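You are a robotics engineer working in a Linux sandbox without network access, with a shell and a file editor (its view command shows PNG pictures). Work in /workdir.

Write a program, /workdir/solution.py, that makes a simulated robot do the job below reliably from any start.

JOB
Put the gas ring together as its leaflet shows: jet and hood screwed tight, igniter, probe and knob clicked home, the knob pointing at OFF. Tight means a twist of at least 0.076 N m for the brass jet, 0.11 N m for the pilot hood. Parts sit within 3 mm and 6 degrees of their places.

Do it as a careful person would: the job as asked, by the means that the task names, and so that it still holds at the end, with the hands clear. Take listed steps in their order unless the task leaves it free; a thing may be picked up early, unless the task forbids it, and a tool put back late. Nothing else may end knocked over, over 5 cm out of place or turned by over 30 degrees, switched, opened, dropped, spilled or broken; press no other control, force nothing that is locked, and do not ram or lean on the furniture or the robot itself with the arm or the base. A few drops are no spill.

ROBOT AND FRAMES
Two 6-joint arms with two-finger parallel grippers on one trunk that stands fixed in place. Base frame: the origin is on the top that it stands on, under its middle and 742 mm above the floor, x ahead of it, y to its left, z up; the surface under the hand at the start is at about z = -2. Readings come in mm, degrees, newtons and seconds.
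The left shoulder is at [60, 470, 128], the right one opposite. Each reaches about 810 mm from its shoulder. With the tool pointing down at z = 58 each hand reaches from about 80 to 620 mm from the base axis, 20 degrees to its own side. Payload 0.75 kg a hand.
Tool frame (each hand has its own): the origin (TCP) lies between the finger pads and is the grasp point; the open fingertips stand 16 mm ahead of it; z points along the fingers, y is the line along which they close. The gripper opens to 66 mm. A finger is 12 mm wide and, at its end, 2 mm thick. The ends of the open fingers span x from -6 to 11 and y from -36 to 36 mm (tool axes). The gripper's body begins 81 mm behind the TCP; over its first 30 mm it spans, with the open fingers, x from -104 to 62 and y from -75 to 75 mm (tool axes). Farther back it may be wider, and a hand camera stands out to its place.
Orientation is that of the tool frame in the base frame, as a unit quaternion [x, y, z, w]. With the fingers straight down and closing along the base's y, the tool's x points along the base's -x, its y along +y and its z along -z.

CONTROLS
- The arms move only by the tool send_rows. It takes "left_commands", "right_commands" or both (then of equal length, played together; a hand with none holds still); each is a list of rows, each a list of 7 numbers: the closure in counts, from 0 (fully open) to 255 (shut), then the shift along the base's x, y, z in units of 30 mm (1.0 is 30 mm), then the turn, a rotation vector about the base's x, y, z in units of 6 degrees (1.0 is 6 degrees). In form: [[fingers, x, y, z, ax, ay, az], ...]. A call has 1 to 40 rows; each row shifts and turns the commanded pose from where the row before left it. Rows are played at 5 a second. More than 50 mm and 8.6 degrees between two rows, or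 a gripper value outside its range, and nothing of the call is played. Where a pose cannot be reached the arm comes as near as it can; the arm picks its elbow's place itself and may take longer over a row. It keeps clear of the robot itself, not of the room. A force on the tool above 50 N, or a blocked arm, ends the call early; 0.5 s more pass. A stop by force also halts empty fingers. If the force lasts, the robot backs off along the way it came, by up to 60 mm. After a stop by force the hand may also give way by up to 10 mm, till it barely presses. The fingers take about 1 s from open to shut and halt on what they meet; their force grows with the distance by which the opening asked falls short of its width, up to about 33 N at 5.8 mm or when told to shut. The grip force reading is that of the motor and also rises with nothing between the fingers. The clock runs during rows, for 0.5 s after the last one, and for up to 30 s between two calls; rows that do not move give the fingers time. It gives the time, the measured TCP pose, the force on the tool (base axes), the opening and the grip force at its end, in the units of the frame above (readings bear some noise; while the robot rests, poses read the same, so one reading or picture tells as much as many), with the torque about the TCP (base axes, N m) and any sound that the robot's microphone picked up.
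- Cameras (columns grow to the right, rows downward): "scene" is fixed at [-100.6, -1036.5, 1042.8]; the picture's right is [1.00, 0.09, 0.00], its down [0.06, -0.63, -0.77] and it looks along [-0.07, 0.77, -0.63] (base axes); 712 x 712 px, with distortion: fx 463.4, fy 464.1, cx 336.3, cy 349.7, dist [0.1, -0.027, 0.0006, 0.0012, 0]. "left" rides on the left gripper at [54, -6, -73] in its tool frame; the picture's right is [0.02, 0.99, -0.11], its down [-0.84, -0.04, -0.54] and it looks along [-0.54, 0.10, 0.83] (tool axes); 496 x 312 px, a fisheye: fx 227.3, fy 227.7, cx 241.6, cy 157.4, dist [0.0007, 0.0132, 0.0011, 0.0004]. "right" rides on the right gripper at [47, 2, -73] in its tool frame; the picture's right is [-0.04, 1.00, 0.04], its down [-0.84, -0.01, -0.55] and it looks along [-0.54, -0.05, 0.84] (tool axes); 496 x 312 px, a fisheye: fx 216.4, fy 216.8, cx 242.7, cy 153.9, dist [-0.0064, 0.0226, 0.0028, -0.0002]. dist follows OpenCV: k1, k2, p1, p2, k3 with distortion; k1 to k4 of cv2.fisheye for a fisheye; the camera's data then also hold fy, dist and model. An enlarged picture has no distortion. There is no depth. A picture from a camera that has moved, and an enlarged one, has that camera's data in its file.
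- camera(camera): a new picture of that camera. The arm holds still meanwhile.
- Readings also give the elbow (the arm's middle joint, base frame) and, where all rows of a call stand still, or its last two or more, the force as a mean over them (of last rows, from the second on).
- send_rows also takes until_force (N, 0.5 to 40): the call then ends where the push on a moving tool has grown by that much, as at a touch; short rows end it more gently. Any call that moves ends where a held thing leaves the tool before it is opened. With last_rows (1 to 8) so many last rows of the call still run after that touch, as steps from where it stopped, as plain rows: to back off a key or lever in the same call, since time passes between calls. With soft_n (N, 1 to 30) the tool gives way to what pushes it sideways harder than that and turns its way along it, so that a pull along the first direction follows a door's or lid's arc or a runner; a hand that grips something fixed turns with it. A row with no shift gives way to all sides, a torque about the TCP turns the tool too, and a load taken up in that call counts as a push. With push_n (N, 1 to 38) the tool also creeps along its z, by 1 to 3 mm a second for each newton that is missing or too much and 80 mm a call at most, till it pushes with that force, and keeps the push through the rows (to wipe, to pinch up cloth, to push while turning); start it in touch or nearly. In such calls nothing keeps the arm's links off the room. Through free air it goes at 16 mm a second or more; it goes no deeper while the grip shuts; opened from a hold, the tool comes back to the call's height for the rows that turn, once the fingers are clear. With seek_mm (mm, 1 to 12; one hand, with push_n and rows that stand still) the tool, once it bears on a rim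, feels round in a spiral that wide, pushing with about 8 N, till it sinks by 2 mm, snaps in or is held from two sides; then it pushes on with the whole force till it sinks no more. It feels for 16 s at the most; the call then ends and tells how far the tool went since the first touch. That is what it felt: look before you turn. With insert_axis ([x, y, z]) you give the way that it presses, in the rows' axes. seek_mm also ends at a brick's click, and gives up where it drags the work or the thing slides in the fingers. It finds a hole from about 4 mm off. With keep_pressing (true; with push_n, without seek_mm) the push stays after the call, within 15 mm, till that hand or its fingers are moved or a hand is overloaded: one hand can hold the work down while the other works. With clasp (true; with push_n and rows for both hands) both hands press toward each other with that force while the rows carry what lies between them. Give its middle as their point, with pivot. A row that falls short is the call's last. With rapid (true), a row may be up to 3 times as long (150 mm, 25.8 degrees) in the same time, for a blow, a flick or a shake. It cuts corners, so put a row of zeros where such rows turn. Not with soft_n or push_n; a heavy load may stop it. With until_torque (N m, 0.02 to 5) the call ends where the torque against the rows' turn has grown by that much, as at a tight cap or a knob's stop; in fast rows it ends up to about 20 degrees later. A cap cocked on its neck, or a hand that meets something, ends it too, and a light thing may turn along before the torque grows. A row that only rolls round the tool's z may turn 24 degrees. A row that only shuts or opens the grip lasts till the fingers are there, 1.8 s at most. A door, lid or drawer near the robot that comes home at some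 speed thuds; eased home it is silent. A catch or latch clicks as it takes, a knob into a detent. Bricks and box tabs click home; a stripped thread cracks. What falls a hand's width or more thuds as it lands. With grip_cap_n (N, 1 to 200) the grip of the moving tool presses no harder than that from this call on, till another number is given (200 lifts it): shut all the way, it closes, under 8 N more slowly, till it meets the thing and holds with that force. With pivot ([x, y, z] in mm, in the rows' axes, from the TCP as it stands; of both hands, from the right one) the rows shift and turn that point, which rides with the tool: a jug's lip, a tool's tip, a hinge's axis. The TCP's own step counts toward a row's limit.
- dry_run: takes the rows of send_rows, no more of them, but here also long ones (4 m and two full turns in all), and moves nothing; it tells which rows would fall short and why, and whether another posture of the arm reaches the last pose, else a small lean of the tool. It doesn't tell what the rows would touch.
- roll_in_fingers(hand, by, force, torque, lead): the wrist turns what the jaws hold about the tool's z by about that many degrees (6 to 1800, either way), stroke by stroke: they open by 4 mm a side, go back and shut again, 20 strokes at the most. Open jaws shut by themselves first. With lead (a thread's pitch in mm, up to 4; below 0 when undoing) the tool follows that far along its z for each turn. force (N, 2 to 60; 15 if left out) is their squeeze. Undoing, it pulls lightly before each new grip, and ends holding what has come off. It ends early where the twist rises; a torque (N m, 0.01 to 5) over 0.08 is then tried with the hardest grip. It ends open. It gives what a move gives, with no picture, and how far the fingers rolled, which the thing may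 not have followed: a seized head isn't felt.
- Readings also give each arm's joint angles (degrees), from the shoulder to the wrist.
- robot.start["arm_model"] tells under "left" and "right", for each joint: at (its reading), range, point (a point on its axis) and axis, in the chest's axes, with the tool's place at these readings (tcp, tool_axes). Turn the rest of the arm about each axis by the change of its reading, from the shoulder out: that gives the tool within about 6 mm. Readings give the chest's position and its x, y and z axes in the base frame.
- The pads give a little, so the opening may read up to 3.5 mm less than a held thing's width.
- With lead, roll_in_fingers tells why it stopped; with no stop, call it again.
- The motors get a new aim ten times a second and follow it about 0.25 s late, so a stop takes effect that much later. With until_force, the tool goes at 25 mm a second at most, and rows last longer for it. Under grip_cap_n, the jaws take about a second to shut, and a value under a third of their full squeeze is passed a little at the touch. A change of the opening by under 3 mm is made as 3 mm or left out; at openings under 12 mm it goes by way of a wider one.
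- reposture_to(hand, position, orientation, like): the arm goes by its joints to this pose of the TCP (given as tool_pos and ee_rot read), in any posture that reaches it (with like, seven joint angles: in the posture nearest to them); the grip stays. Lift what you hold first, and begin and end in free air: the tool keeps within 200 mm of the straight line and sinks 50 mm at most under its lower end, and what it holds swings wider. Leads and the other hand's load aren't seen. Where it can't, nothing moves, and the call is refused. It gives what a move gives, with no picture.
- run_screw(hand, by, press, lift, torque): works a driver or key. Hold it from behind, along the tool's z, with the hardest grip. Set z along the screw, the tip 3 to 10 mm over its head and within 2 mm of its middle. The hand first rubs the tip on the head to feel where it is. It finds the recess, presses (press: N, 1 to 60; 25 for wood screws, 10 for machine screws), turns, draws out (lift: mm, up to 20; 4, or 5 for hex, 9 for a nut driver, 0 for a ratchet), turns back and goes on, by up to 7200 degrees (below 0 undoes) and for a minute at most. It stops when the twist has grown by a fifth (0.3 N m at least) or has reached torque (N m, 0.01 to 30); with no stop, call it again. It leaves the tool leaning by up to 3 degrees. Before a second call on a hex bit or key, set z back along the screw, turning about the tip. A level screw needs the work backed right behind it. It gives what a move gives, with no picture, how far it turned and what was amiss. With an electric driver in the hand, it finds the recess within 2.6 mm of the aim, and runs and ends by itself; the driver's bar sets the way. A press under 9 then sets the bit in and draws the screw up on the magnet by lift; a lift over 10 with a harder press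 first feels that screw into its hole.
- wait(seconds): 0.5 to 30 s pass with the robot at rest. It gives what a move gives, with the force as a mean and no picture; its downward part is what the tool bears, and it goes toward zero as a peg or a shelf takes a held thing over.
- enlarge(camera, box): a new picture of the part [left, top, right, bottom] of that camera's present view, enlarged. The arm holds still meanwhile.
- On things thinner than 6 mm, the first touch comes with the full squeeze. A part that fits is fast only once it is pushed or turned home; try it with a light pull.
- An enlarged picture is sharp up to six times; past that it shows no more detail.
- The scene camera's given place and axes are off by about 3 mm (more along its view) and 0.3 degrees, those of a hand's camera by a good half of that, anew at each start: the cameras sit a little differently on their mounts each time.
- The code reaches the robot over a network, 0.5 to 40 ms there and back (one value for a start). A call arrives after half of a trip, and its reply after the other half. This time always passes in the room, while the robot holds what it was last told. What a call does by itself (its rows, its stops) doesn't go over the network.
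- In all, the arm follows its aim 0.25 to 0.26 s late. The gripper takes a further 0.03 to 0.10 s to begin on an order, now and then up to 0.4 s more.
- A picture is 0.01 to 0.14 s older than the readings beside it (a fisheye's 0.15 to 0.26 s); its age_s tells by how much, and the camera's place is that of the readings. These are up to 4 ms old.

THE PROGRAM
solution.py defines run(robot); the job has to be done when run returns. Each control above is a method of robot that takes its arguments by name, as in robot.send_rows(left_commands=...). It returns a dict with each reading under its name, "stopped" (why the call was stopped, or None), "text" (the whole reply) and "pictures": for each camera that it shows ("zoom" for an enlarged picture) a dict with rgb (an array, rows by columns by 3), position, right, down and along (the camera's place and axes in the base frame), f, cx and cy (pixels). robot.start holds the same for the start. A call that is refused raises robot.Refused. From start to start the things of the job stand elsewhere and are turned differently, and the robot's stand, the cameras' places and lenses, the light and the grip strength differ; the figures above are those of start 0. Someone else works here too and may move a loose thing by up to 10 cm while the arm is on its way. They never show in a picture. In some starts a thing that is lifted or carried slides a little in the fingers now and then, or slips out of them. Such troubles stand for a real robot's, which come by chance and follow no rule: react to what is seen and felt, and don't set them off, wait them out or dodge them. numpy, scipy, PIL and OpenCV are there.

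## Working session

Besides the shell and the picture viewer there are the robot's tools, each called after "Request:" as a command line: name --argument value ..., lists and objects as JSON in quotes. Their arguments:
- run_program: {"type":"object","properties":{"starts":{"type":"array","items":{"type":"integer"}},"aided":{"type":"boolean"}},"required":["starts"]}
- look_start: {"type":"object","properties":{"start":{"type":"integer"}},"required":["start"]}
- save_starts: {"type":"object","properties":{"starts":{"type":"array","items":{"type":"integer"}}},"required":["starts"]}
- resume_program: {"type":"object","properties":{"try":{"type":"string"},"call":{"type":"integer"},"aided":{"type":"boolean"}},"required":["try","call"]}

Start 0 reads:
time: 0.0
left_tool_pos: [359.4, 214.0, 223.3]
left_ee_rot: [-0.001, 1.0, 0.004, -0.004]
left_ft_force: [0.2, -0.3, -0.2]
left_ft_torque: [0.0, -0.06, 0.0]
left_width: 66.0
left_finger_force: 0.1
left_joint angles: [40.5, 7.2, 0.0, 81.9, 0.0, 91.7, 40.6]
left_elbow: [133.2, 407.0, 418.1]
right_tool_pos: [286.7, -44.6, 264.0]
right_ee_rot: [-0.001, 1.0, -0.006, -0.003]
right_ft_force: [-0.4, -0.9, -0.7]
right_ft_torque: [0.02, -0.02, 0.01]
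right_width: 66.0
right_finger_force: 0.0
right_joint angles: [61.9, 30.9, 0.0, 37.8, 0.0, 112.2, 61.8]
right_elbow: [156.8, -289.0, 355.0]
chest position: [-0.0, 0.1, 128.1]
chest axes: [[1.0, 0.0005, 0.0], [-0.0005, 1.0, 0.0], [0.0, 0.0, 1.0]]
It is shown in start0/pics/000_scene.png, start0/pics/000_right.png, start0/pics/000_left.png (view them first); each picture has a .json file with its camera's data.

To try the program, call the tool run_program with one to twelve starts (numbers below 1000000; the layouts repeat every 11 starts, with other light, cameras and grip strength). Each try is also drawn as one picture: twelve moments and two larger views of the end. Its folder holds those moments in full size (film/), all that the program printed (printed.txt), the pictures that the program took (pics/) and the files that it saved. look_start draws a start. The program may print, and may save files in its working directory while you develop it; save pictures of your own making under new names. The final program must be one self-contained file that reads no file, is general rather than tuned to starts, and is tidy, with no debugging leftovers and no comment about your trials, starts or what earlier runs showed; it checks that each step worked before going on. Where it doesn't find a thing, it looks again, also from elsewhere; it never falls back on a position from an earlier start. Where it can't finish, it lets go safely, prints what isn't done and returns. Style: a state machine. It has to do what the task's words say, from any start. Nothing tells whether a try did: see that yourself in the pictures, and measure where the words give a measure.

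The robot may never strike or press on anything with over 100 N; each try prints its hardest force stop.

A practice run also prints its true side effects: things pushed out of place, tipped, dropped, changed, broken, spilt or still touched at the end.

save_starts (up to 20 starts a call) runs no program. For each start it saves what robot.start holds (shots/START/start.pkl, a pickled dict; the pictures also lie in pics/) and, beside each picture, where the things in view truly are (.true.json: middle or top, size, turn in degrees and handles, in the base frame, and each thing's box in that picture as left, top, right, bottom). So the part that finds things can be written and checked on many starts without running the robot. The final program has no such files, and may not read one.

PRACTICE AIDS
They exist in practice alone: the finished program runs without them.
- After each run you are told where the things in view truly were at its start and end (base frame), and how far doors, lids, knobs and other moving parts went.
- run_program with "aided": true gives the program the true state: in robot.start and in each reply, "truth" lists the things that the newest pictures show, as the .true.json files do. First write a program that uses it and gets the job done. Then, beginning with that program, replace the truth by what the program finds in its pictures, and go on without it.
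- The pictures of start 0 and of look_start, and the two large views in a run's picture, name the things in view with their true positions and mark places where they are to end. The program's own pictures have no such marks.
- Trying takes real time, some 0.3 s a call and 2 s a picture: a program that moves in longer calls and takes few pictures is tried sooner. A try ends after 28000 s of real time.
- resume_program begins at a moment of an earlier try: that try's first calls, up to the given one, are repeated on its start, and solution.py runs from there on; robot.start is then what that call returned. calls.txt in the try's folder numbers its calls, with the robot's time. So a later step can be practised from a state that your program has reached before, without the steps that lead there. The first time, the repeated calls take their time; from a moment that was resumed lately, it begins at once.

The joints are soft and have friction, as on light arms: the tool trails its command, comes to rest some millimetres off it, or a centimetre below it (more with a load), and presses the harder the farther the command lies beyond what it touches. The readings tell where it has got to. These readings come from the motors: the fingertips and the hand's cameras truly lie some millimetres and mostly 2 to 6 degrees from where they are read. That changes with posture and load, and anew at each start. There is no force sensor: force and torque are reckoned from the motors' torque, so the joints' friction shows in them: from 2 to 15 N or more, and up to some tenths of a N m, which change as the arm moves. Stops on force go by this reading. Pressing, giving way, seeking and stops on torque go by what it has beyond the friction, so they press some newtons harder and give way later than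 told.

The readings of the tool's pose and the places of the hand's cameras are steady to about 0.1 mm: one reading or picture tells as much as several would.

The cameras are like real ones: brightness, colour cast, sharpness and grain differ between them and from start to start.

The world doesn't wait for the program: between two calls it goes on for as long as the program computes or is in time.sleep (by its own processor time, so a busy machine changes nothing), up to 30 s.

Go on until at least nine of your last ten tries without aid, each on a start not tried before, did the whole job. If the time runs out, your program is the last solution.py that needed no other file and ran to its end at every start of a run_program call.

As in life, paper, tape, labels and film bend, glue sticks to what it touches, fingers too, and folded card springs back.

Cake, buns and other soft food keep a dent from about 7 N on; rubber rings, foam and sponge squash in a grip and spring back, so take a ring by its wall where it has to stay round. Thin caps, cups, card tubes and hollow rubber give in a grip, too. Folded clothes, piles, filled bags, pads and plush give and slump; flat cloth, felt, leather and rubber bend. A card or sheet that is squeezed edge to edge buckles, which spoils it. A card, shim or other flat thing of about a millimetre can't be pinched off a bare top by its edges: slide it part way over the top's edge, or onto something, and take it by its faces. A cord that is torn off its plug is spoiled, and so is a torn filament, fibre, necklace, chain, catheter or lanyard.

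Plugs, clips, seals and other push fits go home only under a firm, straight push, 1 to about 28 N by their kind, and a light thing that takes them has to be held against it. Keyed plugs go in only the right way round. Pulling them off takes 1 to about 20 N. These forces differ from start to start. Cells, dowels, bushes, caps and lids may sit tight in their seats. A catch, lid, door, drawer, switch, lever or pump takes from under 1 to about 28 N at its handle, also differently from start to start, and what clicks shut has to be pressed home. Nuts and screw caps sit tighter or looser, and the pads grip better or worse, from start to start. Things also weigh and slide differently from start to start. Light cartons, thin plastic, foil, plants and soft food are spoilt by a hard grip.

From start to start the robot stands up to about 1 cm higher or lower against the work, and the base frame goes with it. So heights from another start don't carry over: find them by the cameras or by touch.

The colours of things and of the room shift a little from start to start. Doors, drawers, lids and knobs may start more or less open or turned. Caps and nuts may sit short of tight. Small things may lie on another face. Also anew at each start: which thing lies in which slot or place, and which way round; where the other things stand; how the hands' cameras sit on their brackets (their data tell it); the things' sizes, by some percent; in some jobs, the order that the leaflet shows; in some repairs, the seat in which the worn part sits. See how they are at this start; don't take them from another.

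```bash
cd /workdir && ls -laR . | head -50 && cat start0/pics/*.json
```

```text
.:
total 16
drwxr-xr-x  4 agent agent 4096 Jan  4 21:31 .
drwxr-xr-x 22 root  root  4096 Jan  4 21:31 ..
drwxr-xr-x  2 agent agent 4096 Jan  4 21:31 pics
drwxr-xr-x  3 agent agent 4096 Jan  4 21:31 start0

./pics:
total 8
drwxr-xr-x 2 agent agent 4096 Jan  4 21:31 .
drwxr-xr-x 4 agent agent 4096 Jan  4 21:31 ..

./start0:
total 12
drwxr-xr-x 3 agent agent 4096 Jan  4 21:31 .
drwxr-xr-x 4 agent agent 4096 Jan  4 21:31 ..
drwxr-xr-x 2 agent agent 4096 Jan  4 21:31 pics

./start0/pics:
total 1140
drwxr-xr-x 2 agent agent   4096 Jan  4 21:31 .
drwxr-xr-x 3 agent agent   4096 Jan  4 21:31 ..
-rw-r--r-- 1 agent agent    269 Jan  1  1970 000_left.json
-rw-r--r-- 1 agent agent 245345 Jan  1  1970 000_left.png
-rw-r--r-- 1 agent agent    274 Jan  1  1970 000_right.json
-rw-r--r-- 1 agent agent 219145 Jan  1  1970 000_right.png
-rw-r--r-- 1 agent agent    271 Jan  1  1970 000_scene.json
-rw-r--r-- 1 agent agent 677835 Jan  1  1970 000_scene.png
{"position": [305.6, 206.5, 297.1], "right": [-0.027, 0.993, 0.1152], "down": [0.8454, -0.0388, 0.5326], "along": [0.5334, 0.1117, -0.8385], "f": 227.3, "cx": 241.6, "cy": 157.4, "fy": 227.7, "dist": [0.0007, 0.0132, 0.0011, 0.0004], "model": "fisheye", "age_s": 0.204}{"position": [240.0, -41.8, 337.8], "right": [0.0322, 0.9983, -0.0499], "down": [0.8426, -0.0002, 0.5386], "along": [0.5376, -0.0594, -0.8411], "f": 216.4, "cx": 242.7, "cy": 153.9, "fy": 216.8, "dist": [-0.0064, 0.0226, 0.0028, -0.0002], "model": "fisheye", "age_s": 0.186}{"position": [-100.6, -1036.5, 1042.8], "right": [0.996, 0.0889, 0.0], "down": [0.0564, -0.6317, -0.7732], "along": [-0.0687, 0.7701, -0.6342], "f": 463.4, "cx": 336.3, "cy": 349.7, "fy": 464.1, "dist": [0.1, -0.027, 0.0006, 0.0012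, 0], "model": "radial", "age_s": 0.054}
```

View /workdir/start0/pics/000_scene.png

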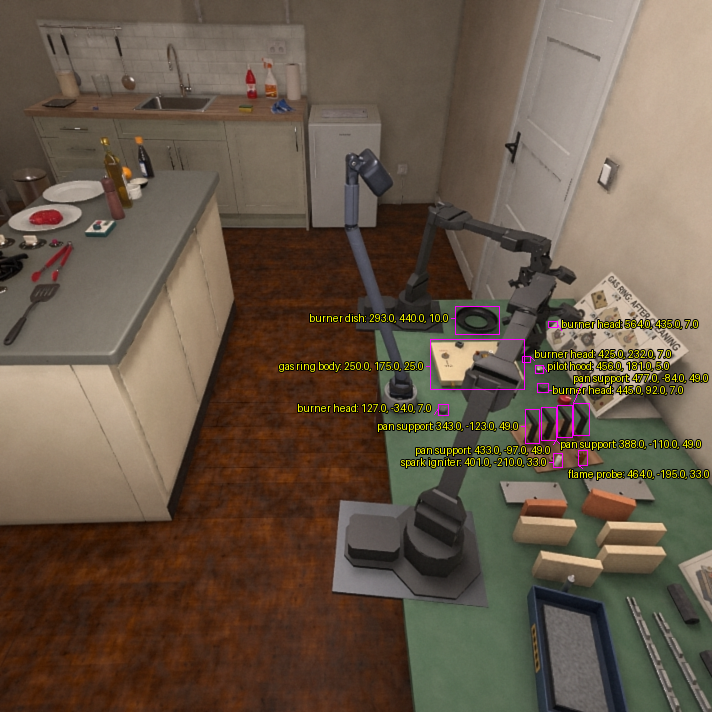

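View /workdir/start0/pics/000_right.png

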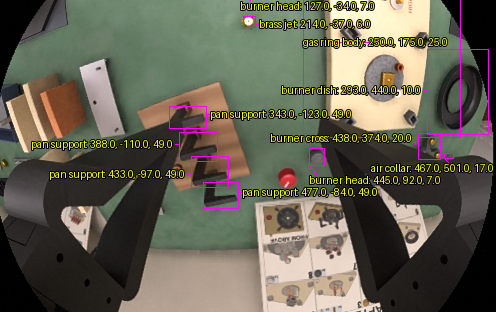

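View /workdir/start0/pics/000_left.png

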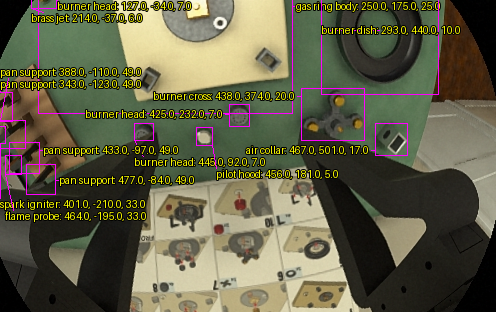

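Request:
save_starts --starts '[0,1,2,3,4,5,6,7,8,9,10,11,12,13,14,15,16,17,18,19]'

```text
shots/0: start.pkl, pics/000_scene.true.json, pics/000_right.true.json, pics/000_left.true.json
shots/1: start.pkl, pics/000_scene.true.json, pics/000_right.true.json, pics/000_left.true.json
shots/2: start.pkl, pics/000_scene.true.json, pics/000_right.true.json, pics/000_left.true.json
shots/3: start.pkl, pics/000_scene.true.json, pics/000_right.true.json, pics/000_left.true.json
shots/4: start.pkl, pics/000_scene.true.json, pics/000_right.true.json, pics/000_left.true.json
shots/5: start.pkl, pics/000_scene.true.json, pics/000_right.true.json, pics/000_left.true.json
shots/6: start.pkl, pics/000_scene.true.json, pics/000_right.true.json, pics/000_left.true.json
shots/7: start.pkl, pics/000_scene.true.json, pics/000_right.true.json, pics/000_left.true.json
shots/8: start.pkl, pics/000_scene.true.json, pics/000_right.true.json, pics/000_left.true.json
shots/9: start.pkl, pics/000_scene.true.json, pics/000_right.true.json, pics/000_left.true.json
shots/10: start.pkl, pics/000_scene.true.json, pics/000_right.true.json, pics/000_left.true.json
shots/11: start.pkl, pics/000_scene.true.json, pics/000_right.true.json, pics/000_left.true.json
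shots/12: start.pkl, pics/000_scene.true.json, pics/000_right.true.json, pics/000_left.true.json
shots/13: start.pkl, pics/000_scene.true.json, pics/000_right.true.json, pics/000_left.true.json
shots/14: start.pkl, pics/000_scene.true.json, pics/000_right.true.json, pics/000_left.true.json
shots/15: start.pkl, pics/000_scene.true.json, pics/000_right.true.json, pics/000_left.true.json
shots/16: start.pkl, pics/000_scene.true.json, pics/000_right.true.json, pics/000_left.true.json
shots/17: start.pkl, pics/000_scene.true.json, pics/000_right.true.json, pics/000_left.true.json
shots/18: start.pkl, pics/000_scene.true.json, pics/000_right.true.json, pics/000_left.true.json
shots/19: start.pkl, pics/000_scene.true.json, pics/000_right.true.json, pics/000_left.true.json
```

```bash
cd /workdir && nproc && free -g && python3 -c "import cv2, scipy, numpy, sys; print(cv2.__version__, scipy.__version__, numpy.__version__, sys.version)"; pip list 2>/dev/null | head -80
```

```text
2
               total        used        free      shared  buff/cache   available
Mem:               3           0           3           0           0           3
Swap:              0           0           0
4.12.0 1.16.1 2.3.5 3.13.15 (main, Aug  5 2026, 12:25:43) [GCC 15.3.0]
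```

```bash
cd /workdir && python3 -c "
import json,pickle
for s in range(13):
    d=pickle.load(open(f'shots/{s}/start.pkl','rb'))
    print('START',s,d['left_tool_pos'],d['right_tool_pos'],d['pictures']['scene']['position'], d['pictures']['scene']['along'], d['pictures']['scene']['f'], d['chest position'])
    seen=set()
    for c in ['scene','left','right']:
        for t in json.load(open(f'shots/{s}/pics/000_{c}.true.json'))['things']:
            k=(t['name'],tuple(t['centre']))
            if k in seen: continue
            seen.add(k)
            print('   ',t['name'],t['centre'],t['size'],t['yaw'],t['tilt'],t['foot_top_z'],{a:b for a,b in t.items() if a not in ('name','centre','size','yaw','tilt','foot_top_z','box')} or '')
"
python3 -c "
from PIL import Image
W=Image.new('RGB',(4*480,3*480))
for s in range(12):
    im=Image.open(f'/workdir/shots/{s}/pics/000_scene.png').resize((480,480))
    W.paste(im,((s%4)*480,(s//4)*480))
W.save('/workdir/pics/m.png')
"
```

```text
START 0 [359.4, 214.0, 223.3] [286.7, -44.6, 264.0] [ -100.6 -1036.5  1042.8] [-0.0687  0.7701 -0.6342] 463.4 [-0.0, 0.1, 128.1]
    gas ring body [250.0, 175.0, 25.0] [261.0, 211.0, 54.0] -174.0 0 [-2.0, 52.0] 
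    air collar [467.0, 501.0, 17.0] [34.0, 34.0, 37.0] -120.0 0 [-2.0, 36.0] 
    burner dish [293.0, 440.0, 10.0] [155.0, 155.0, 22.0] 9.0 0 [-2.0, 21.0] 
    burner cross [438.0, 374.0, 20.0] [102.0, 102.0, 43.0] -86.0 0 [-2.0, 41.0] 
    burner head [425.0, 232.0, 7.0] [28.0, 28.0, 18.0] 129.0 0 [-2.0, 16.0] 
    burner head [564.0, 435.0, 7.0] [28.0, 28.0, 18.0] 26.0 0 [-2.0, 16.0] 
    burner head [127.0, -34.0, 7.0] [28.0, 28.0, 18.0] -96.0 0 [-2.0, 16.0] 
    burner head [445.0, 92.0, 7.0] [28.0, 28.0, 18.0] -91.0 0 [-2.0, 16.0] 
    pan support [343.0, -123.0, 49.0] [56.0, 9.0, 88.0] -74.0 1 [5.0, 94.0] 
    pan support [388.0, -110.0, 49.0] [56.0, 9.0, 88.0] -74.0 1 [5.0, 94.0] 
    pan support [433.0, -97.0, 49.0] [56.0, 9.0, 88.0] -74.0 1 [5.0, 94.0] 
    pan support [477.0, -84.0, 49.0] [56.0, 9.0, 88.0] -74.0 1 [5.0, 94.0] 
    brass jet [214.0, -37.0, 6.0] [18.0, 17.0, 15.0] 117.0 0 [-2.0, 13.0] 
    pilot hood [456.0, 181.0, 5.0] [22.0, 22.0, 14.0] -119.0 0 [-2.0, 12.0] 
    spark igniter [401.0, -210.0, 33.0] [12.0, 12.0, 54.0] -13.0 0 [6.0, 60.0] 
    flame probe [464.0, -195.0, 33.0] [12.0, 12.0, 54.0] -4.0 0 [6.0, 60.0] 
START 1 [340.7, 472.9, 243.6] [395.2, -469.9, 204.1] [-1565.5  1956.2  1032. ] [ 0.4993 -0.7559 -0.4234] 674.1 [0.1, -0.0, 128.2]
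    gas ring body [115.0, 240.0, 20.0] [275.0, 223.0, 57.0] 8.0 0 [-8.0, 49.0] 
    air collar [411.0, 597.0, 11.0] [35.0, 35.0, 39.0] 152.0 0 [-8.0, 31.0] 
    burner dish [226.0, 563.0, 3.0] [163.0, 163.0, 24.0] 110.0 0 [-8.0, 15.0] 
    burner cross [517.0, 574.0, 14.0] [107.0, 107.0, 45.0] -82.0 0 [-8.0, 37.0] 
    burner head [442.0, 387.0, 1.0] [29.0, 29.0, 19.0] 19.0 0 [-8.0, 10.0] 
    burner head [338.0, 244.0, 1.0] [29.0, 29.0, 19.0] 8.0 0 [-8.0, 10.0] 
    burner head [256.0, -25.0, 1.0] [29.0, 29.0, 19.0] -100.0 0 [-8.0, 10.0] 
    burner head [361.0, 310.0, 1.0] [29.0, 29.0, 19.0] 82.0 0 [-8.0, 10.0] 
    pan support [333.0, 1.0, 45.0] [59.0, 10.0, 92.0] -90.0 1 [-1.0, 92.0] 
    pan support [382.0, 1.0, 45.0] [59.0, 10.0, 92.0] -90.0 1 [-1.0, 92.0] 
    pan support [431.0, 2.0, 45.0] [59.0, 10.0, 92.0] -90.0 1 [-1.0, 92.0] 
    pan support [480.0, 2.0, 45.0] [59.0, 10.0, 92.0] -90.0 1 [-1.0, 92.0] 
    brass jet [112.0, 16.0, -1.0] [19.0, 18.0, 16.0] -18.0 0 [-8.0, 7.0] 
    pilot hood [389.0, 406.0, -1.0] [24.0, 23.0, 15.0] -10.0 0 [-8.0, 6.0] 
    spark igniter [368.0, -85.0, 30.0] [12.0, 12.0, 57.0] -90.0 0 [1.0, 58.0] 
    flame probe [446.0, -85.0, 30.0] [12.0, 12.0, 57.0] -90.0 0 [1.0, 58.0] 
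START 2 [312.9, 167.0, 277.3] [344.3, -83.8, 214.3] [-1524.1  2387.5  1503.2] [ 0.4071 -0.7524 -0.5178] 946.7 [-0.2, -0.1, 127.8]
    gas ring body [246.0, 96.0, 18.0] [263.0, 213.0, 55.0] 87.0 0 [-10.0, 45.0] 
    air collar [240.0, 343.0, 9.0] [34.0, 34.0, 38.0] 47.0 0 [-10.0, 28.0] 
    burner dish [302.0, 493.0, 2.0] [156.0, 156.0, 23.0] 61.0 0 [-10.0, 13.0] 
    burner cross [506.0, 434.0, 12.0] [103.0, 103.0, 43.0] 135.0 0 [-10.0, 34.0] 
    burner head [407.0, 153.0, -1.0] [28.0, 28.0, 18.0] -64.0 0 [-10.0, 8.0] 
    burner head [432.0, 267.0, -1.0] [28.0, 28.0, 18.0] 100.0 0 [-10.0, 8.0] 
    burner head [490.0, 278.0, -1.0] [28.0, 28.0, 18.0] -155.0 0 [-10.0, 8.0] 
    burner head [494.0, 178.0, -1.0] [28.0, 28.0, 18.0] -50.0 0 [-10.0, 8.0] 
    pan support [331.0, -142.0, 42.0] [56.0, 9.0, 88.0] -90.0 1 [-3.0, 87.0] 
    pan support [378.0, -142.0, 42.0] [56.0, 9.0, 88.0] -90.0 1 [-3.0, 87.0] 
    pan support [425.0, -141.0, 42.0] [56.0, 9.0, 88.0] -90.0 1 [-3.0, 87.0] 
    pan support [472.0, -141.0, 42.0] [56.0, 9.0, 88.0] -90.0 1 [-3.0, 87.0] 
    brass jet [204.0, -133.0, -2.0] [18.0, 17.0, 15.0] 15.0 0 [-10.0, 5.0] 
    pilot hood [86.0, 33.0, -3.0] [23.0, 22.0, 14.0] -137.0 0 [-10.0, 4.0] 
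    spark igniter [364.0, -224.0, 27.0] [12.0, 12.0, 55.0] -90.0 0 [0.0, 54.0] 
    flame probe [443.0, -198.0, 25.0] [12.0, 12.0, 55.0] 78.0 0 [-2.0, 52.0] 
START 3 [349.8, 230.4, 243.5] [351.8, -42.8, 218.2] [-1571.2  1819.1  1348.5] [ 0.505  -0.6384 -0.5809] 900.4 [0.0, 0.0, 128.0]
    gas ring body [217.0, 177.0, 23.0] [268.0, 217.0, 56.0] 84.0 0 [-5.0, 50.0] 
    air collar [483.0, 529.0, 14.0] [34.0, 34.0, 38.0] 162.0 0 [-5.0, 33.0] 
    burner dish [254.0, 463.0, 6.0] [159.0, 159.0, 23.0] 70.0 0 [-5.0, 18.0] 
    burner cross [447.0, 420.0, 17.0] [104.0, 104.0, 44.0] -104.0 0 [-5.0, 39.0] 
    burner head [416.0, 243.0, 4.0] [29.0, 29.0, 18.0] 58.0 0 [-5.0, 13.0] 
    burner head [112.0, -73.0, 4.0] [29.0, 29.0, 18.0] 59.0 0 [-5.0, 13.0] 
    burner head [473.0, 53.0, 4.0] [29.0, 29.0, 18.0] 10.0 0 [-5.0, 13.0] 
    burner head [428.0, 325.0, 4.0] [29.0, 29.0, 18.0] -95.0 0 [-5.0, 13.0] 
    pan support [291.0, -116.0, 47.0] [57.0, 10.0, 90.0] 21.0 3 [0.0, 93.0] 
    pan support [338.0, -86.0, 47.0] [57.0, 10.0, 90.0] -80.0 1 [1.0, 93.0] 
    pan support [385.0, -77.0, 47.0] [57.0, 10.0, 90.0] -80.0 1 [1.0, 93.0] 
    pan support [433.0, -69.0, 47.0] [57.0, 10.0, 90.0] -80.0 1 [1.0, 93.0] 
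    brass jet [179.0, -31.0, 2.0] [18.0, 18.0, 15.0] 47.0 0 [-5.0, 10.0] 
    pilot hood [375.0, 167.0, 2.0] [23.0, 23.0, 14.0] 68.0 0 [-5.0, 9.0] 
    spark igniter [331.0, -157.0, 30.0] [12.0, 12.0, 56.0] 19.0 0 [2.0, 58.0] 
    flame probe [413.0, -143.0, 30.0] [12.0, 12.0, 56.0] -142.0 0 [2.0, 58.0] 
START 4 [302.4, 185.6, 247.0] [353.1, -35.4, 219.1] [-1091.5   784.   1390.1] [ 0.3494 -0.227  -0.9091] 409.4 [-0.0, 0.1, 128.0]
    gas ring body [224.0, 129.0, 22.0] [271.0, 219.0, 56.0] 169.0 0 [-6.0, 50.0] 
    air collar [520.0, 469.0, 14.0] [35.0, 35.0, 39.0] -158.0 0 [-6.0, 33.0] 
    burner dish [256.0, 448.0, 6.0] [161.0, 161.0, 23.0] 19.0 0 [-6.0, 18.0] 
    burner cross [426.0, 399.0, 17.0] [105.0, 105.0, 44.0] -88.0 0 [-6.0, 39.0] 
    burner head [161.0, -172.0, 4.0] [29.0, 29.0, 18.0] -19.0 0 [-6.0, 13.0] 
    burner head [438.0, 230.0, 4.0] [29.0, 29.0, 18.0] -98.0 0 [-6.0, 13.0] 
    burner head [455.0, 162.0, 4.0] [29.0, 29.0, 18.0] -74.0 0 [-6.0, 13.0] 
    burner head [466.0, 64.0, 4.0] [29.0, 29.0, 18.0] -97.0 0 [-6.0, 13.0] 
    pan support [270.0, -82.0, 47.0] [58.0, 10.0, 91.0] -93.0 1 [1.0, 93.0] 
    pan support [318.0, -85.0, 47.0] [58.0, 10.0, 91.0] -93.0 1 [1.0, 93.0] 
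    pan support [366.0, -87.0, 47.0] [58.0, 10.0, 91.0] -93.0 1 [1.0, 93.0] 
    pan support [415.0, -89.0, 47.0] [58.0, 10.0, 91.0] -93.0 1 [1.0, 93.0] 
    brass jet [166.0, -84.0, 2.0] [18.0, 18.0, 15.0] -79.0 0 [-6.0, 10.0] 
    pilot hood [451.0, 304.0, 2.0] [23.0, 23.0, 15.0] -42.0 0 [-6.0, 9.0] 
    spark igniter [300.0, -169.0, 32.0] [12.0, 12.0, 56.0] -93.0 0 [4.0, 60.0] 
    flame probe [368.0, -196.0, 30.0] [12.0, 12.0, 56.0] 70.0 0 [2.0, 58.0] 
START 5 [302.8, 184.9, 279.3] [349.1, -60.3, 217.9] [-190.5 -752.8 1343.2] [-0.0304  0.5916 -0.8057] 445.7 [0.1, 0.1, 128.2]
    gas ring body [327.0, 125.0, 22.0] [259.0, 210.0, 54.0] -85.0 0 [-5.0, 49.0] 
    air collar [437.0, 369.0, 14.0] [33.0, 33.0, 37.0] 107.0 0 [-5.0, 32.0] 
    burner dish [234.0, 389.0, 6.0] [154.0, 154.0, 22.0] -106.0 0 [-5.0, 17.0] 
    burner cross [545.0, 429.0, 17.0] [101.0, 101.0, 43.0] 164.0 0 [-5.0, 38.0] 
    burner head [486.0, 235.0, 4.0] [28.0, 28.0, 18.0] -164.0 0 [-5.0, 13.0] 
    burner head [143.0, -88.0, 4.0] [28.0, 28.0, 18.0] 148.0 0 [-5.0, 13.0] 
    burner head [476.0, 78.0, 4.0] [28.0, 28.0, 18.0] -73.0 0 [-5.0, 13.0] 
    burner head [226.0, -138.0, 4.0] [28.0, 28.0, 18.0] -145.0 0 [-5.0, 13.0] 
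    pan support [329.0, -121.0, 46.0] [56.0, 9.0, 87.0] -97.0 1 [2.0, 90.0] 
    pan support [375.0, -127.0, 46.0] [56.0, 9.0, 87.0] -97.0 1 [2.0, 90.0] 
    pan support [421.0, -133.0, 46.0] [56.0, 9.0, 87.0] -97.0 1 [2.0, 90.0] 
    pan support [466.0, -139.0, 46.0] [56.0, 9.0, 87.0] -97.0 1 [2.0, 90.0] 
    brass jet [184.0, 91.0, 3.0] [18.0, 17.0, 15.0] 22.0 0 [-5.0, 10.0] 
    pilot hood [137.0, 1.0, 2.0] [22.0, 22.0, 14.0] 98.0 0 [-5.0, 9.0] 
    spark igniter [369.0, -184.0, 29.0] [11.0, 11.0, 54.0] 153.0 0 [3.0, 56.0] 
    flame probe [419.0, -189.0, 29.0] [11.0, 11.0, 54.0] 46.0 0 [3.0, 56.0] 
START 6 [338.5, 106.2, 221.7] [312.9, -166.6, 269.3] [-1388.   2437.8  1534.4] [ 0.3701 -0.7642 -0.5283] 980.2 [-0.2, 0.0, 128.2]
    gas ring body [318.0, 59.0, 26.0] [265.0, 215.0, 55.0] -103.0 0 [-2.0, 53.0] 
    air collar [522.0, 411.0, 17.0] [34.0, 34.0, 38.0] 34.0 0 [-2.0, 36.0] 
    burner dish [316.0, 347.0, 10.0] [157.0, 157.0, 23.0] 170.0 0 [-2.0, 21.0] 
    burner cross [467.0, 280.0, 20.0] [103.0, 103.0, 43.0] -96.0 0 [-2.0, 42.0] 
    burner head [499.0, 195.0, 7.0] [28.0, 28.0, 18.0] 74.0 0 [-2.0, 16.0] 
    burner head [514.0, 146.0, 7.0] [28.0, 28.0, 18.0] -84.0 0 [-2.0, 16.0] 
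    burner head [503.0, -34.0, 7.0] [28.0, 28.0, 18.0] 2.0 0 [-2.0, 16.0] 
    burner head [518.0, 36.0, 7.0] [28.0, 28.0, 18.0] -76.0 0 [-2.0, 16.0] 
    pan support [302.0, -182.0, 50.0] [57.0, 9.0, 89.0] -93.0 1 [5.0, 95.0] 
    pan support [349.0, -185.0, 50.0] [57.0, 9.0, 89.0] -93.0 1 [5.0, 95.0] 
    pan support [396.0, -187.0, 50.0] [57.0, 9.0, 89.0] -93.0 1 [5.0, 95.0] 
    pan support [443.0, -189.0, 50.0] [57.0, 9.0, 89.0] -93.0 1 [5.0, 95.0] 
    brass jet [137.0, -43.0, 6.0] [18.0, 18.0, 15.0] 33.0 0 [-2.0, 13.0] 
    pilot hood [212.0, -187.0, 5.0] [23.0, 22.0, 14.0] 120.0 0 [-2.0, 13.0] 
    spark igniter [324.0, -289.0, 33.0] [12.0, 12.0, 55.0] -66.0 0 [6.0, 61.0] 
    flame probe [408.0, -250.0, 33.0] [12.0, 12.0, 55.0] 156.0 0 [6.0, 61.0] 
START 7 [328.8, 132.5, 220.9] [395.9, -470.7, 215.9] [-1295.3  -731.9  1580.8] [ 0.4438  0.5658 -0.6949] 530.2 [0.1, 0.0, 128.1]
    gas ring body [232.0, 142.0, 24.0] [269.0, 218.0, 56.0] -96.0 0 [-4.0, 52.0] 
    air collar [414.0, 455.0, 15.0] [35.0, 35.0, 38.0] 95.0 0 [-4.0, 34.0] 
    burner dish [248.0, 400.0, 7.0] [160.0, 160.0, 23.0] -80.0 0 [-4.0, 19.0] 
    burner cross [479.0, 385.0, 18.0] [105.0, 105.0, 44.0] -97.0 0 [-4.0, 40.0] 
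    burner head [437.0, 203.0, 5.0] [29.0, 29.0, 18.0] -101.0 0 [-4.0, 14.0] 
    burner head [479.0, 168.0, 5.0] [29.0, 29.0, 18.0] -51.0 0 [-4.0, 14.0] 
    burner head [457.0, 58.0, 5.0] [29.0, 29.0, 18.0] -75.0 0 [-4.0, 14.0] 
    burner head [132.0, -285.0, 5.0] [29.0, 29.0, 18.0] -55.0 0 [-4.0, 14.0] 
    pan support [295.0, -139.0, 48.0] [58.0, 10.0, 90.0] -92.0 1 [3.0, 94.0] 
    pan support [343.0, -141.0, 48.0] [58.0, 10.0, 90.0] -92.0 1 [3.0, 94.0] 
    pan support [391.0, -143.0, 48.0] [58.0, 10.0, 90.0] -92.0 1 [3.0, 94.0] 
    pan support [439.0, -145.0, 48.0] [58.0, 10.0, 90.0] -92.0 1 [3.0, 94.0] 
    brass jet [201.0, -187.0, 3.0] [18.0, 18.0, 15.0] 173.0 0 [-4.0, 11.0] 
    pilot hood [491.0, -225.0, 3.0] [23.0, 23.0, 14.0] 93.0 0 [-4.0, 10.0] 
    spark igniter [325.0, -225.0, 33.0] [12.0, 12.0, 56.0] -92.0 0 [5.0, 61.0] 
    flame probe [423.0, -215.0, 31.0] [12.0, 12.0, 56.0] -34.0 0 [3.0, 59.0] 
START 8 [330.7, 129.3, 259.2] [311.9, -167.4, 243.6] [-1003.9  -604.8  1293.8] [ 0.3663  0.6186 -0.6951] 408.3 [-0.0, 0.1, 127.7]
    gas ring body [231.0, 63.0, 20.0] [273.0, 221.0, 57.0] -178.0 0 [-8.0, 49.0] 
    air collar [552.0, 465.0, 12.0] [35.0, 35.0, 39.0] 19.0 0 [-8.0, 31.0] 
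    burner dish [253.0, 372.0, 4.0] [162.0, 162.0, 23.0] -88.0 0 [-8.0, 15.0] 
    burner cross [446.0, 357.0, 14.0] [106.0, 106.0, 45.0] -82.0 0 [-8.0, 37.0] 
    burner head [148.0, -99.0, 1.0] [29.0, 29.0, 19.0] -82.0 0 [-8.0, 11.0] 
    burner head [425.0, 175.0, 1.0] [29.0, 29.0, 19.0] -69.0 0 [-8.0, 11.0] 
    burner head [538.0, -157.0, 1.0] [29.0, 29.0, 19.0] -70.0 0 [-8.0, 11.0] 
    burner head [497.0, 260.0, 1.0] [29.0, 29.0, 19.0] 97.0 0 [-8.0, 11.0] 
    pan support [284.0, -171.0, 45.0] [58.0, 10.0, 92.0] -83.0 1 [-1.0, 92.0] 
    pan support [333.0, -165.0, 45.0] [58.0, 10.0, 92.0] -83.0 1 [-1.0, 92.0] 
    pan support [381.0, -159.0, 45.0] [58.0, 10.0, 92.0] -83.0 1 [-1.0, 92.0] 
    pan support [429.0, -153.0, 45.0] [58.0, 10.0, 92.0] -83.0 1 [-1.0, 92.0] 
    brass jet [197.0, -87.0, 0.0] [19.0, 18.0, 16.0] -170.0 0 [-8.0, 8.0] 
    pilot hood [408.0, -12.0, -1.0] [23.0, 23.0, 15.0] -152.0 0 [-8.0, 7.0] 
    spark igniter [310.0, -242.0, 28.0] [12.0, 12.0, 57.0] 104.0 0 [0.0, 56.0] 
    flame probe [406.0, -242.0, 30.0] [12.0, 12.0, 57.0] -83.0 0 [2.0, 58.0] 
START 9 [282.4, 214.7, 288.8] [290.1, -9.3, 220.3] [-941.4 1970.8 1541.6] [ 0.2154 -0.7422 -0.6346] 650.4 [0.3, -0.0, 128.0]
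    gas ring body [241.0, 151.0, 23.0] [268.0, 217.0, 55.0] -175.0 0 [-4.0, 51.0] 
    air collar [183.0, 349.0, 15.0] [34.0, 34.0, 38.0] -82.0 0 [-4.0, 34.0] 
    burner dish [327.0, 363.0, 7.0] [159.0, 159.0, 23.0] 17.0 0 [-4.0, 18.0] 
    burner cross [486.0, 438.0, 18.0] [104.0, 104.0, 44.0] 111.0 0 [-4.0, 40.0] 
    burner head [594.0, 433.0, 5.0] [29.0, 29.0, 18.0] -86.0 0 [-4.0, 14.0] 
    burner head [195.0, -152.0, 5.0] [29.0, 29.0, 18.0] 118.0 0 [-4.0, 14.0] 
    burner head [460.0, 332.0, 5.0] [29.0, 29.0, 18.0] 81.0 0 [-4.0, 14.0] 
    burner head [345.0, -34.0, 5.0] [29.0, 29.0, 18.0] -95.0 0 [-4.0, 14.0] 
    pan support [305.0, -130.0, 48.0] [57.0, 10.0, 90.0] -87.0 1 [2.0, 93.0] 
    pan support [353.0, -127.0, 48.0] [57.0, 10.0, 90.0] -87.0 1 [2.0, 93.0] 
    pan support [401.0, -124.0, 48.0] [57.0, 10.0, 90.0] -87.0 1 [2.0, 93.0] 
    pan support [449.0, -122.0, 48.0] [57.0, 10.0, 90.0] -87.0 1 [2.0, 93.0] 
    brass jet [164.0, -11.0, 3.0] [18.0, 18.0, 15.0] 1.0 0 [-4.0, 11.0] 
    pilot hood [433.0, 153.0, 3.0] [23.0, 23.0, 14.0] 126.0 0 [-4.0, 10.0] 
    spark igniter [405.0, -202.0, 31.0] [12.0, 12.0, 55.0] 88.0 0 [3.0, 59.0] 
    flame probe [352.0, -185.0, 31.0] [12.0, 12.0, 55.0] 29.0 0 [3.0, 59.0] 
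START 10 [400.8, 293.8, 225.4] [344.7, -81.0, 223.2] [-1106.1  1233.7   970.3] [ 0.3408 -0.6785 -0.6508] 430.8 [-0.0, 0.1, 128.0]
    gas ring body [307.0, 137.0, 27.0] [278.0, 225.0, 58.0] -83.0 0 [-2.0, 56.0] 
    air collar [419.0, 510.0, 18.0] [36.0, 36.0, 40.0] -154.0 0 [-2.0, 38.0] 
    burner dish [269.0, 420.0, 10.0] [165.0, 165.0, 24.0] -20.0 0 [-2.0, 22.0] 
    burner cross [438.0, 369.0, 21.0] [108.0, 108.0, 46.0] -70.0 0 [-2.0, 44.0] 
    burner head [395.0, 447.0, 8.0] [30.0, 30.0, 19.0] -82.0 0 [-2.0, 17.0] 
    burner head [473.0, 270.0, 8.0] [30.0, 30.0, 19.0] -102.0 0 [-2.0, 17.0] 
    burner head [461.0, 190.0, 8.0] [30.0, 30.0, 19.0] -112.0 0 [-2.0, 17.0] 
    burner head [505.0, 115.0, 8.0] [30.0, 30.0, 19.0] -103.0 0 [-2.0, 17.0] 
    pan support [352.0, -82.0, 53.0] [59.0, 10.0, 93.0] -88.0 1 [5.0, 100.0] 
    pan support [402.0, -81.0, 53.0] [59.0, 10.0, 93.0] -88.0 1 [5.0, 100.0] 
    pan support [451.0, -79.0, 53.0] [59.0, 10.0, 93.0] -88.0 1 [5.0, 100.0] 
    pan support [501.0, -77.0, 53.0] [59.0, 10.0, 93.0] -88.0 1 [5.0, 100.0] 
    brass jet [122.0, 42.0, 6.0] [19.0, 18.0, 16.0] 51.0 0 [-2.0, 14.0] 
    pilot hood [179.0, -296.0, 6.0] [24.0, 23.0, 15.0] 77.0 0 [-2.0, 13.0] 
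    spark igniter [452.0, -155.0, 35.0] [12.0, 12.0, 58.0] -48.0 0 [6.0, 64.0] 
    flame probe [382.0, -146.0, 35.0] [12.0, 12.0, 58.0] -131.0 0 [6.0, 64.0] 
START 11 [361.3, 211.4, 222.9] [341.4, -93.1, 222.6] [-1038.   -754.5  1178.6] [ 0.377   0.715  -0.5888] 405.3 [0.0, 0.1, 128.0]
    gas ring body [250.0, 175.0, 25.0] [261.0, 211.0, 54.0] -174.0 0 [-2.0, 52.0] 
    air collar [467.0, 501.0, 17.0] [34.0, 34.0, 37.0] -120.0 0 [-2.0, 36.0] 
    burner dish [293.0, 440.0, 10.0] [155.0, 155.0, 22.0] 9.0 0 [-2.0, 21.0] 
    burner cross [438.0, 374.0, 20.0] [102.0, 102.0, 43.0] -86.0 0 [-2.0, 41.0] 
    burner head [425.0, 232.0, 7.0] [28.0, 28.0, 18.0] 129.0 0 [-2.0, 16.0] 
    burner head [564.0, 435.0, 7.0] [28.0, 28.0, 18.0] 26.0 0 [-2.0, 16.0] 
    burner head [127.0, -34.0, 7.0] [28.0, 28.0, 18.0] -96.0 0 [-2.0, 16.0] 
    burner head [445.0, 92.0, 7.0] [28.0, 28.0, 18.0] -91.0 0 [-2.0, 16.0] 
    pan support [343.0, -123.0, 49.0] [56.0, 9.0, 88.0] -74.0 1 [5.0, 94.0] 
    pan support [388.0, -110.0, 49.0] [56.0, 9.0, 88.0] -74.0 1 [5.0, 94.0] 
    pan support [433.0, -97.0, 49.0] [56.0, 9.0, 88.0] -74.0 1 [5.0, 94.0] 
    pan support [477.0, -84.0, 49.0] [56.0, 9.0, 88.0] -74.0 1 [5.0, 94.0] 
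    brass jet [214.0, -37.0, 6.0] [18.0, 17.0, 15.0] 117.0 0 [-2.0, 13.0] 
    pilot hood [456.0, 181.0, 5.0] [22.0, 22.0, 14.0] -119.0 0 [-2.0, 12.0] 
    spark igniter [401.0, -210.0, 33.0] [12.0, 12.0, 54.0] -13.0 0 [6.0, 60.0] 
    flame probe [464.0, -195.0, 33.0] [12.0, 12.0, 54.0] -4.0 0 [6.0, 60.0] 
START 12 [301.0, 376.9, 240.7] [395.3, -469.9, 204.0] [-1625.3  1875.3  1113.2] [ 0.5274 -0.7095 -0.4675] 730.3 [0.0, 0.1, 127.9]
    gas ring body [115.0, 240.0, 20.0] [275.0, 223.0, 57.0] 8.0 0 [-8.0, 49.0] 
    air collar [411.0, 597.0, 11.0] [35.0, 35.0, 39.0] 152.0 0 [-8.0, 31.0] 
    burner dish [226.0, 563.0, 3.0] [163.0, 163.0, 24.0] 110.0 0 [-8.0, 15.0] 
    burner cross [517.0, 574.0, 14.0] [107.0, 107.0, 45.0] -82.0 0 [-8.0, 37.0] 
    burner head [442.0, 387.0, 1.0] [29.0, 29.0, 19.0] 19.0 0 [-8.0, 10.0] 
    burner head [338.0, 244.0, 1.0] [29.0, 29.0, 19.0] 8.0 0 [-8.0, 10.0] 
    burner head [256.0, -25.0, 1.0] [29.0, 29.0, 19.0] -100.0 0 [-8.0, 10.0] 
    burner head [361.0, 310.0, 1.0] [29.0, 29.0, 19.0] 82.0 0 [-8.0, 10.0] 
    pan support [333.0, 1.0, 45.0] [59.0, 10.0, 92.0] -90.0 1 [-1.0, 92.0] 
    pan support [382.0, 1.0, 45.0] [59.0, 10.0, 92.0] -90.0 1 [-1.0, 92.0] 
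    pan support [431.0, 2.0, 45.0] [59.0, 10.0, 92.0] -90.0 1 [-1.0, 92.0] 
    pan support [480.0, 2.0, 45.0] [59.0, 10.0, 92.0] -90.0 1 [-1.0, 92.0] 
    brass jet [112.0, 16.0, -1.0] [19.0, 18.0, 16.0] -18.0 0 [-8.0, 7.0] 
    pilot hood [389.0, 406.0, -1.0] [24.0, 23.0, 15.0] -10.0 0 [-8.0, 6.0] 
    spark igniter [368.0, -85.0, 30.0] [12.0, 12.0, 57.0] -90.0 0 [1.0, 58.0] 
    flame probe [446.0, -85.0, 30.0] [12.0, 12.0, 57.0] -90.0 0 [1.0, 58.0] 
```

View /workdir/pics/m.png

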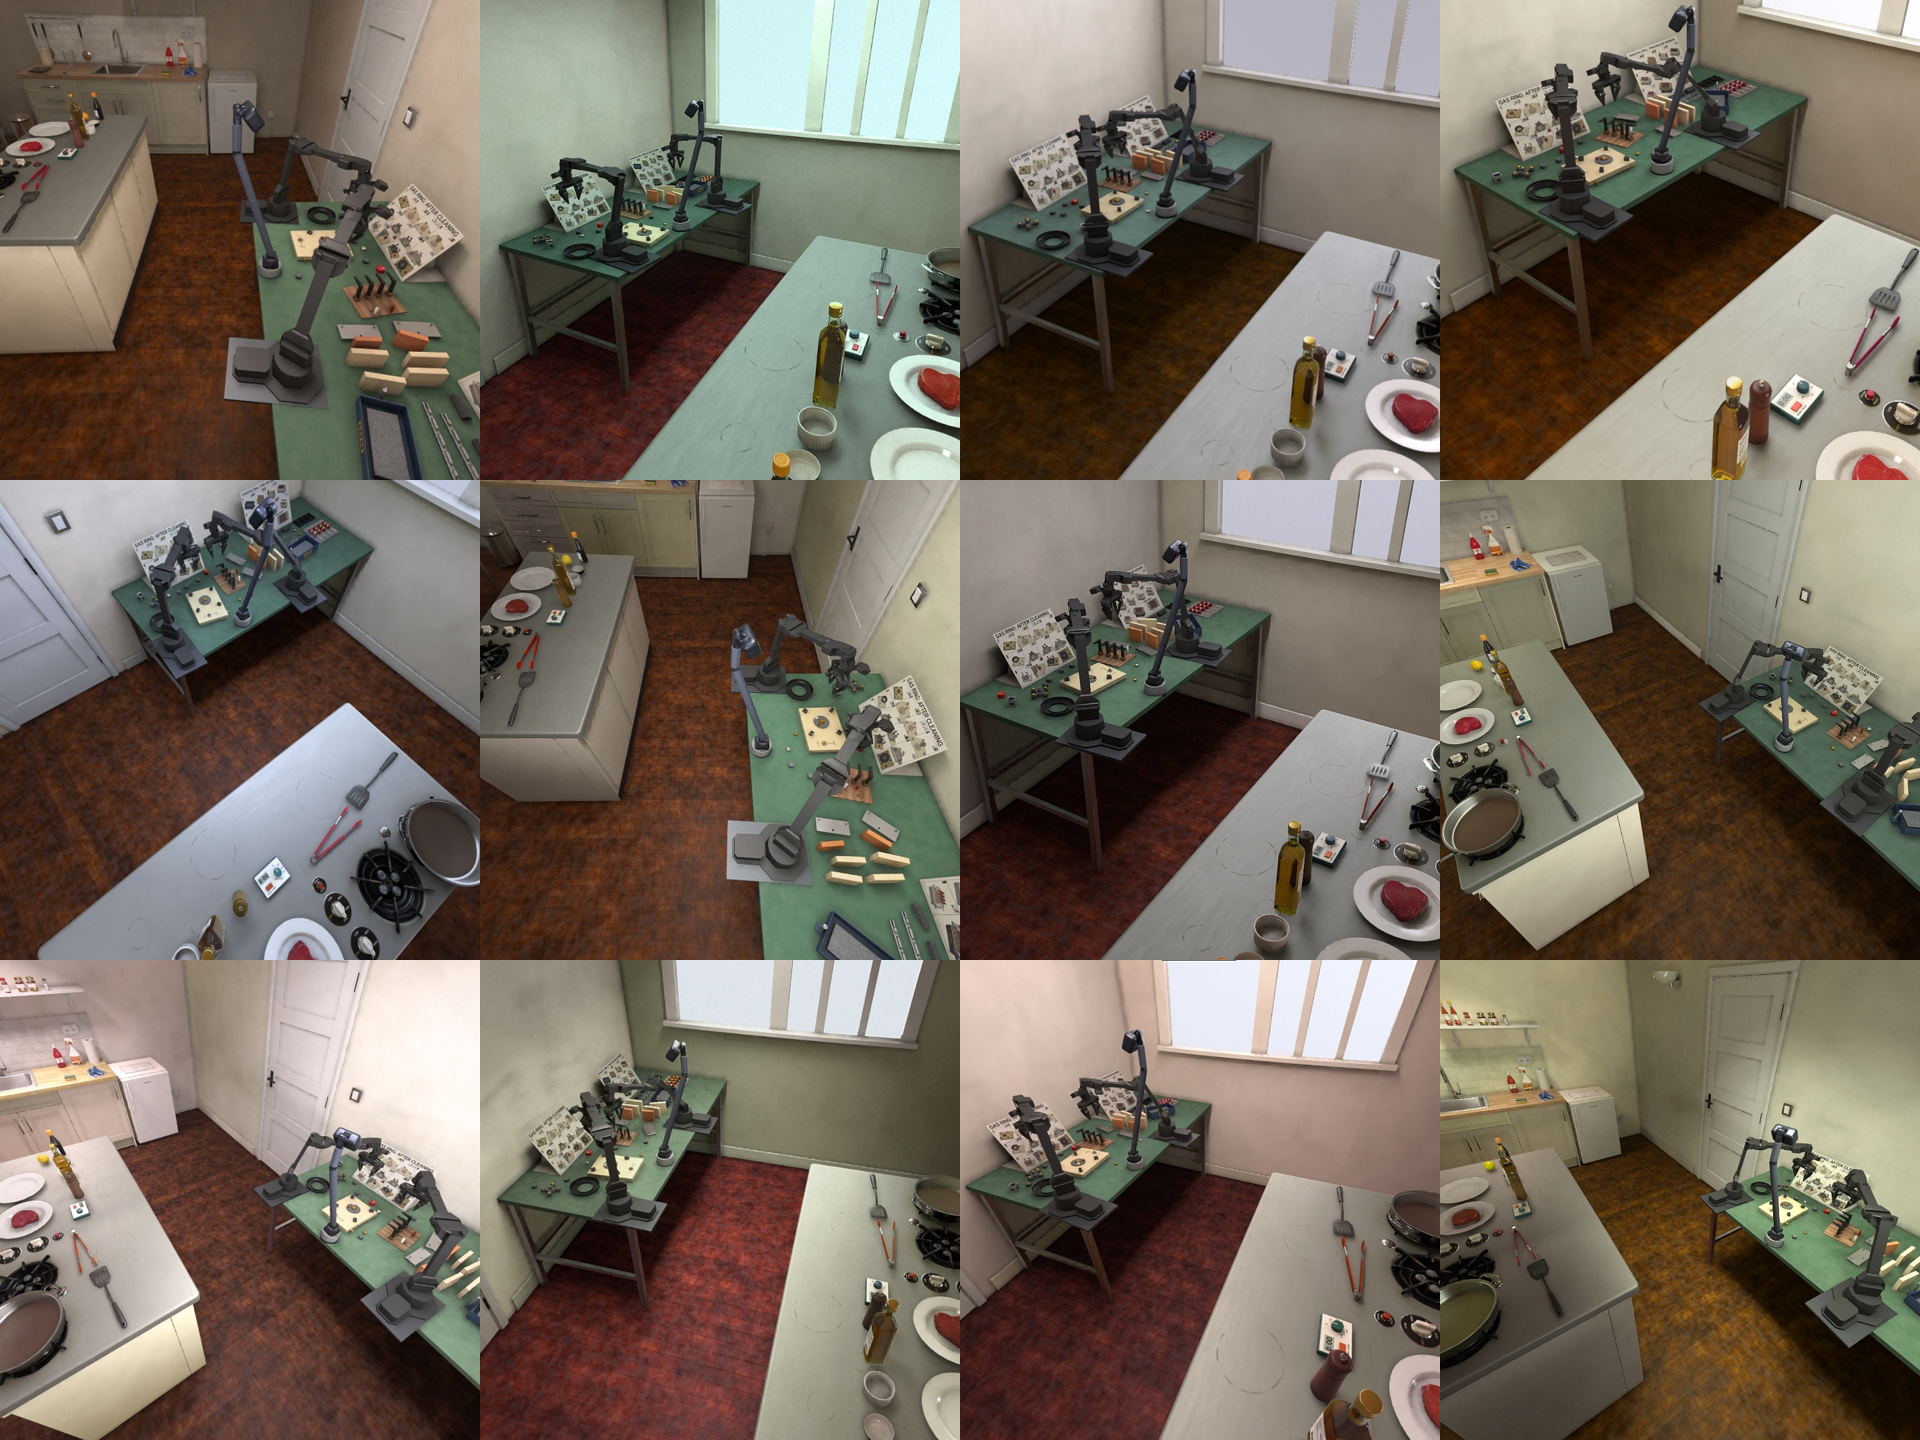

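```bash
cd /workdir && cat > solution.py <<'EOF'
import numpy as np
def run(robot):
    print(robot.start.get('truth'))
    r=robot.enlarge(camera='scene', box=[560,265,700,420])
    print(r['text']); print({k:(v.shape if k=='rgb' else v) for k,v in r['pictures']['zoom'].items()})
    r=robot.enlarge(camera='left', box=[120,0,290,110])
    print(r['text']); print({k:(v.shape if k=='rgb' else v) for k,v in r['pictures']['zoom'].items()})
    r=robot.send_rows(left_commands=[[0,0,-0.1,0.2,0,-0.5,0]]*8+[[0]*7]*3, right_commands=[[0,0,-1,0,0,0,0]]*8+[[0]*7]*3)
    print(r['text'], r['pictures'].keys(), r.keys())
    r=robot.camera(camera='left')
    print(r['text'])
    r=robot.enlarge(camera='left', box=[100,30,340,270])
    r=robot.enlarge(camera='scene', box=[560,265,700,420])
    r=robot.enlarge(camera='scene', box=[420,300,560,420])
    r=robot.enlarge(camera='scene', box=[500,380,610,480])
EOF
```

```text
(no output)
```

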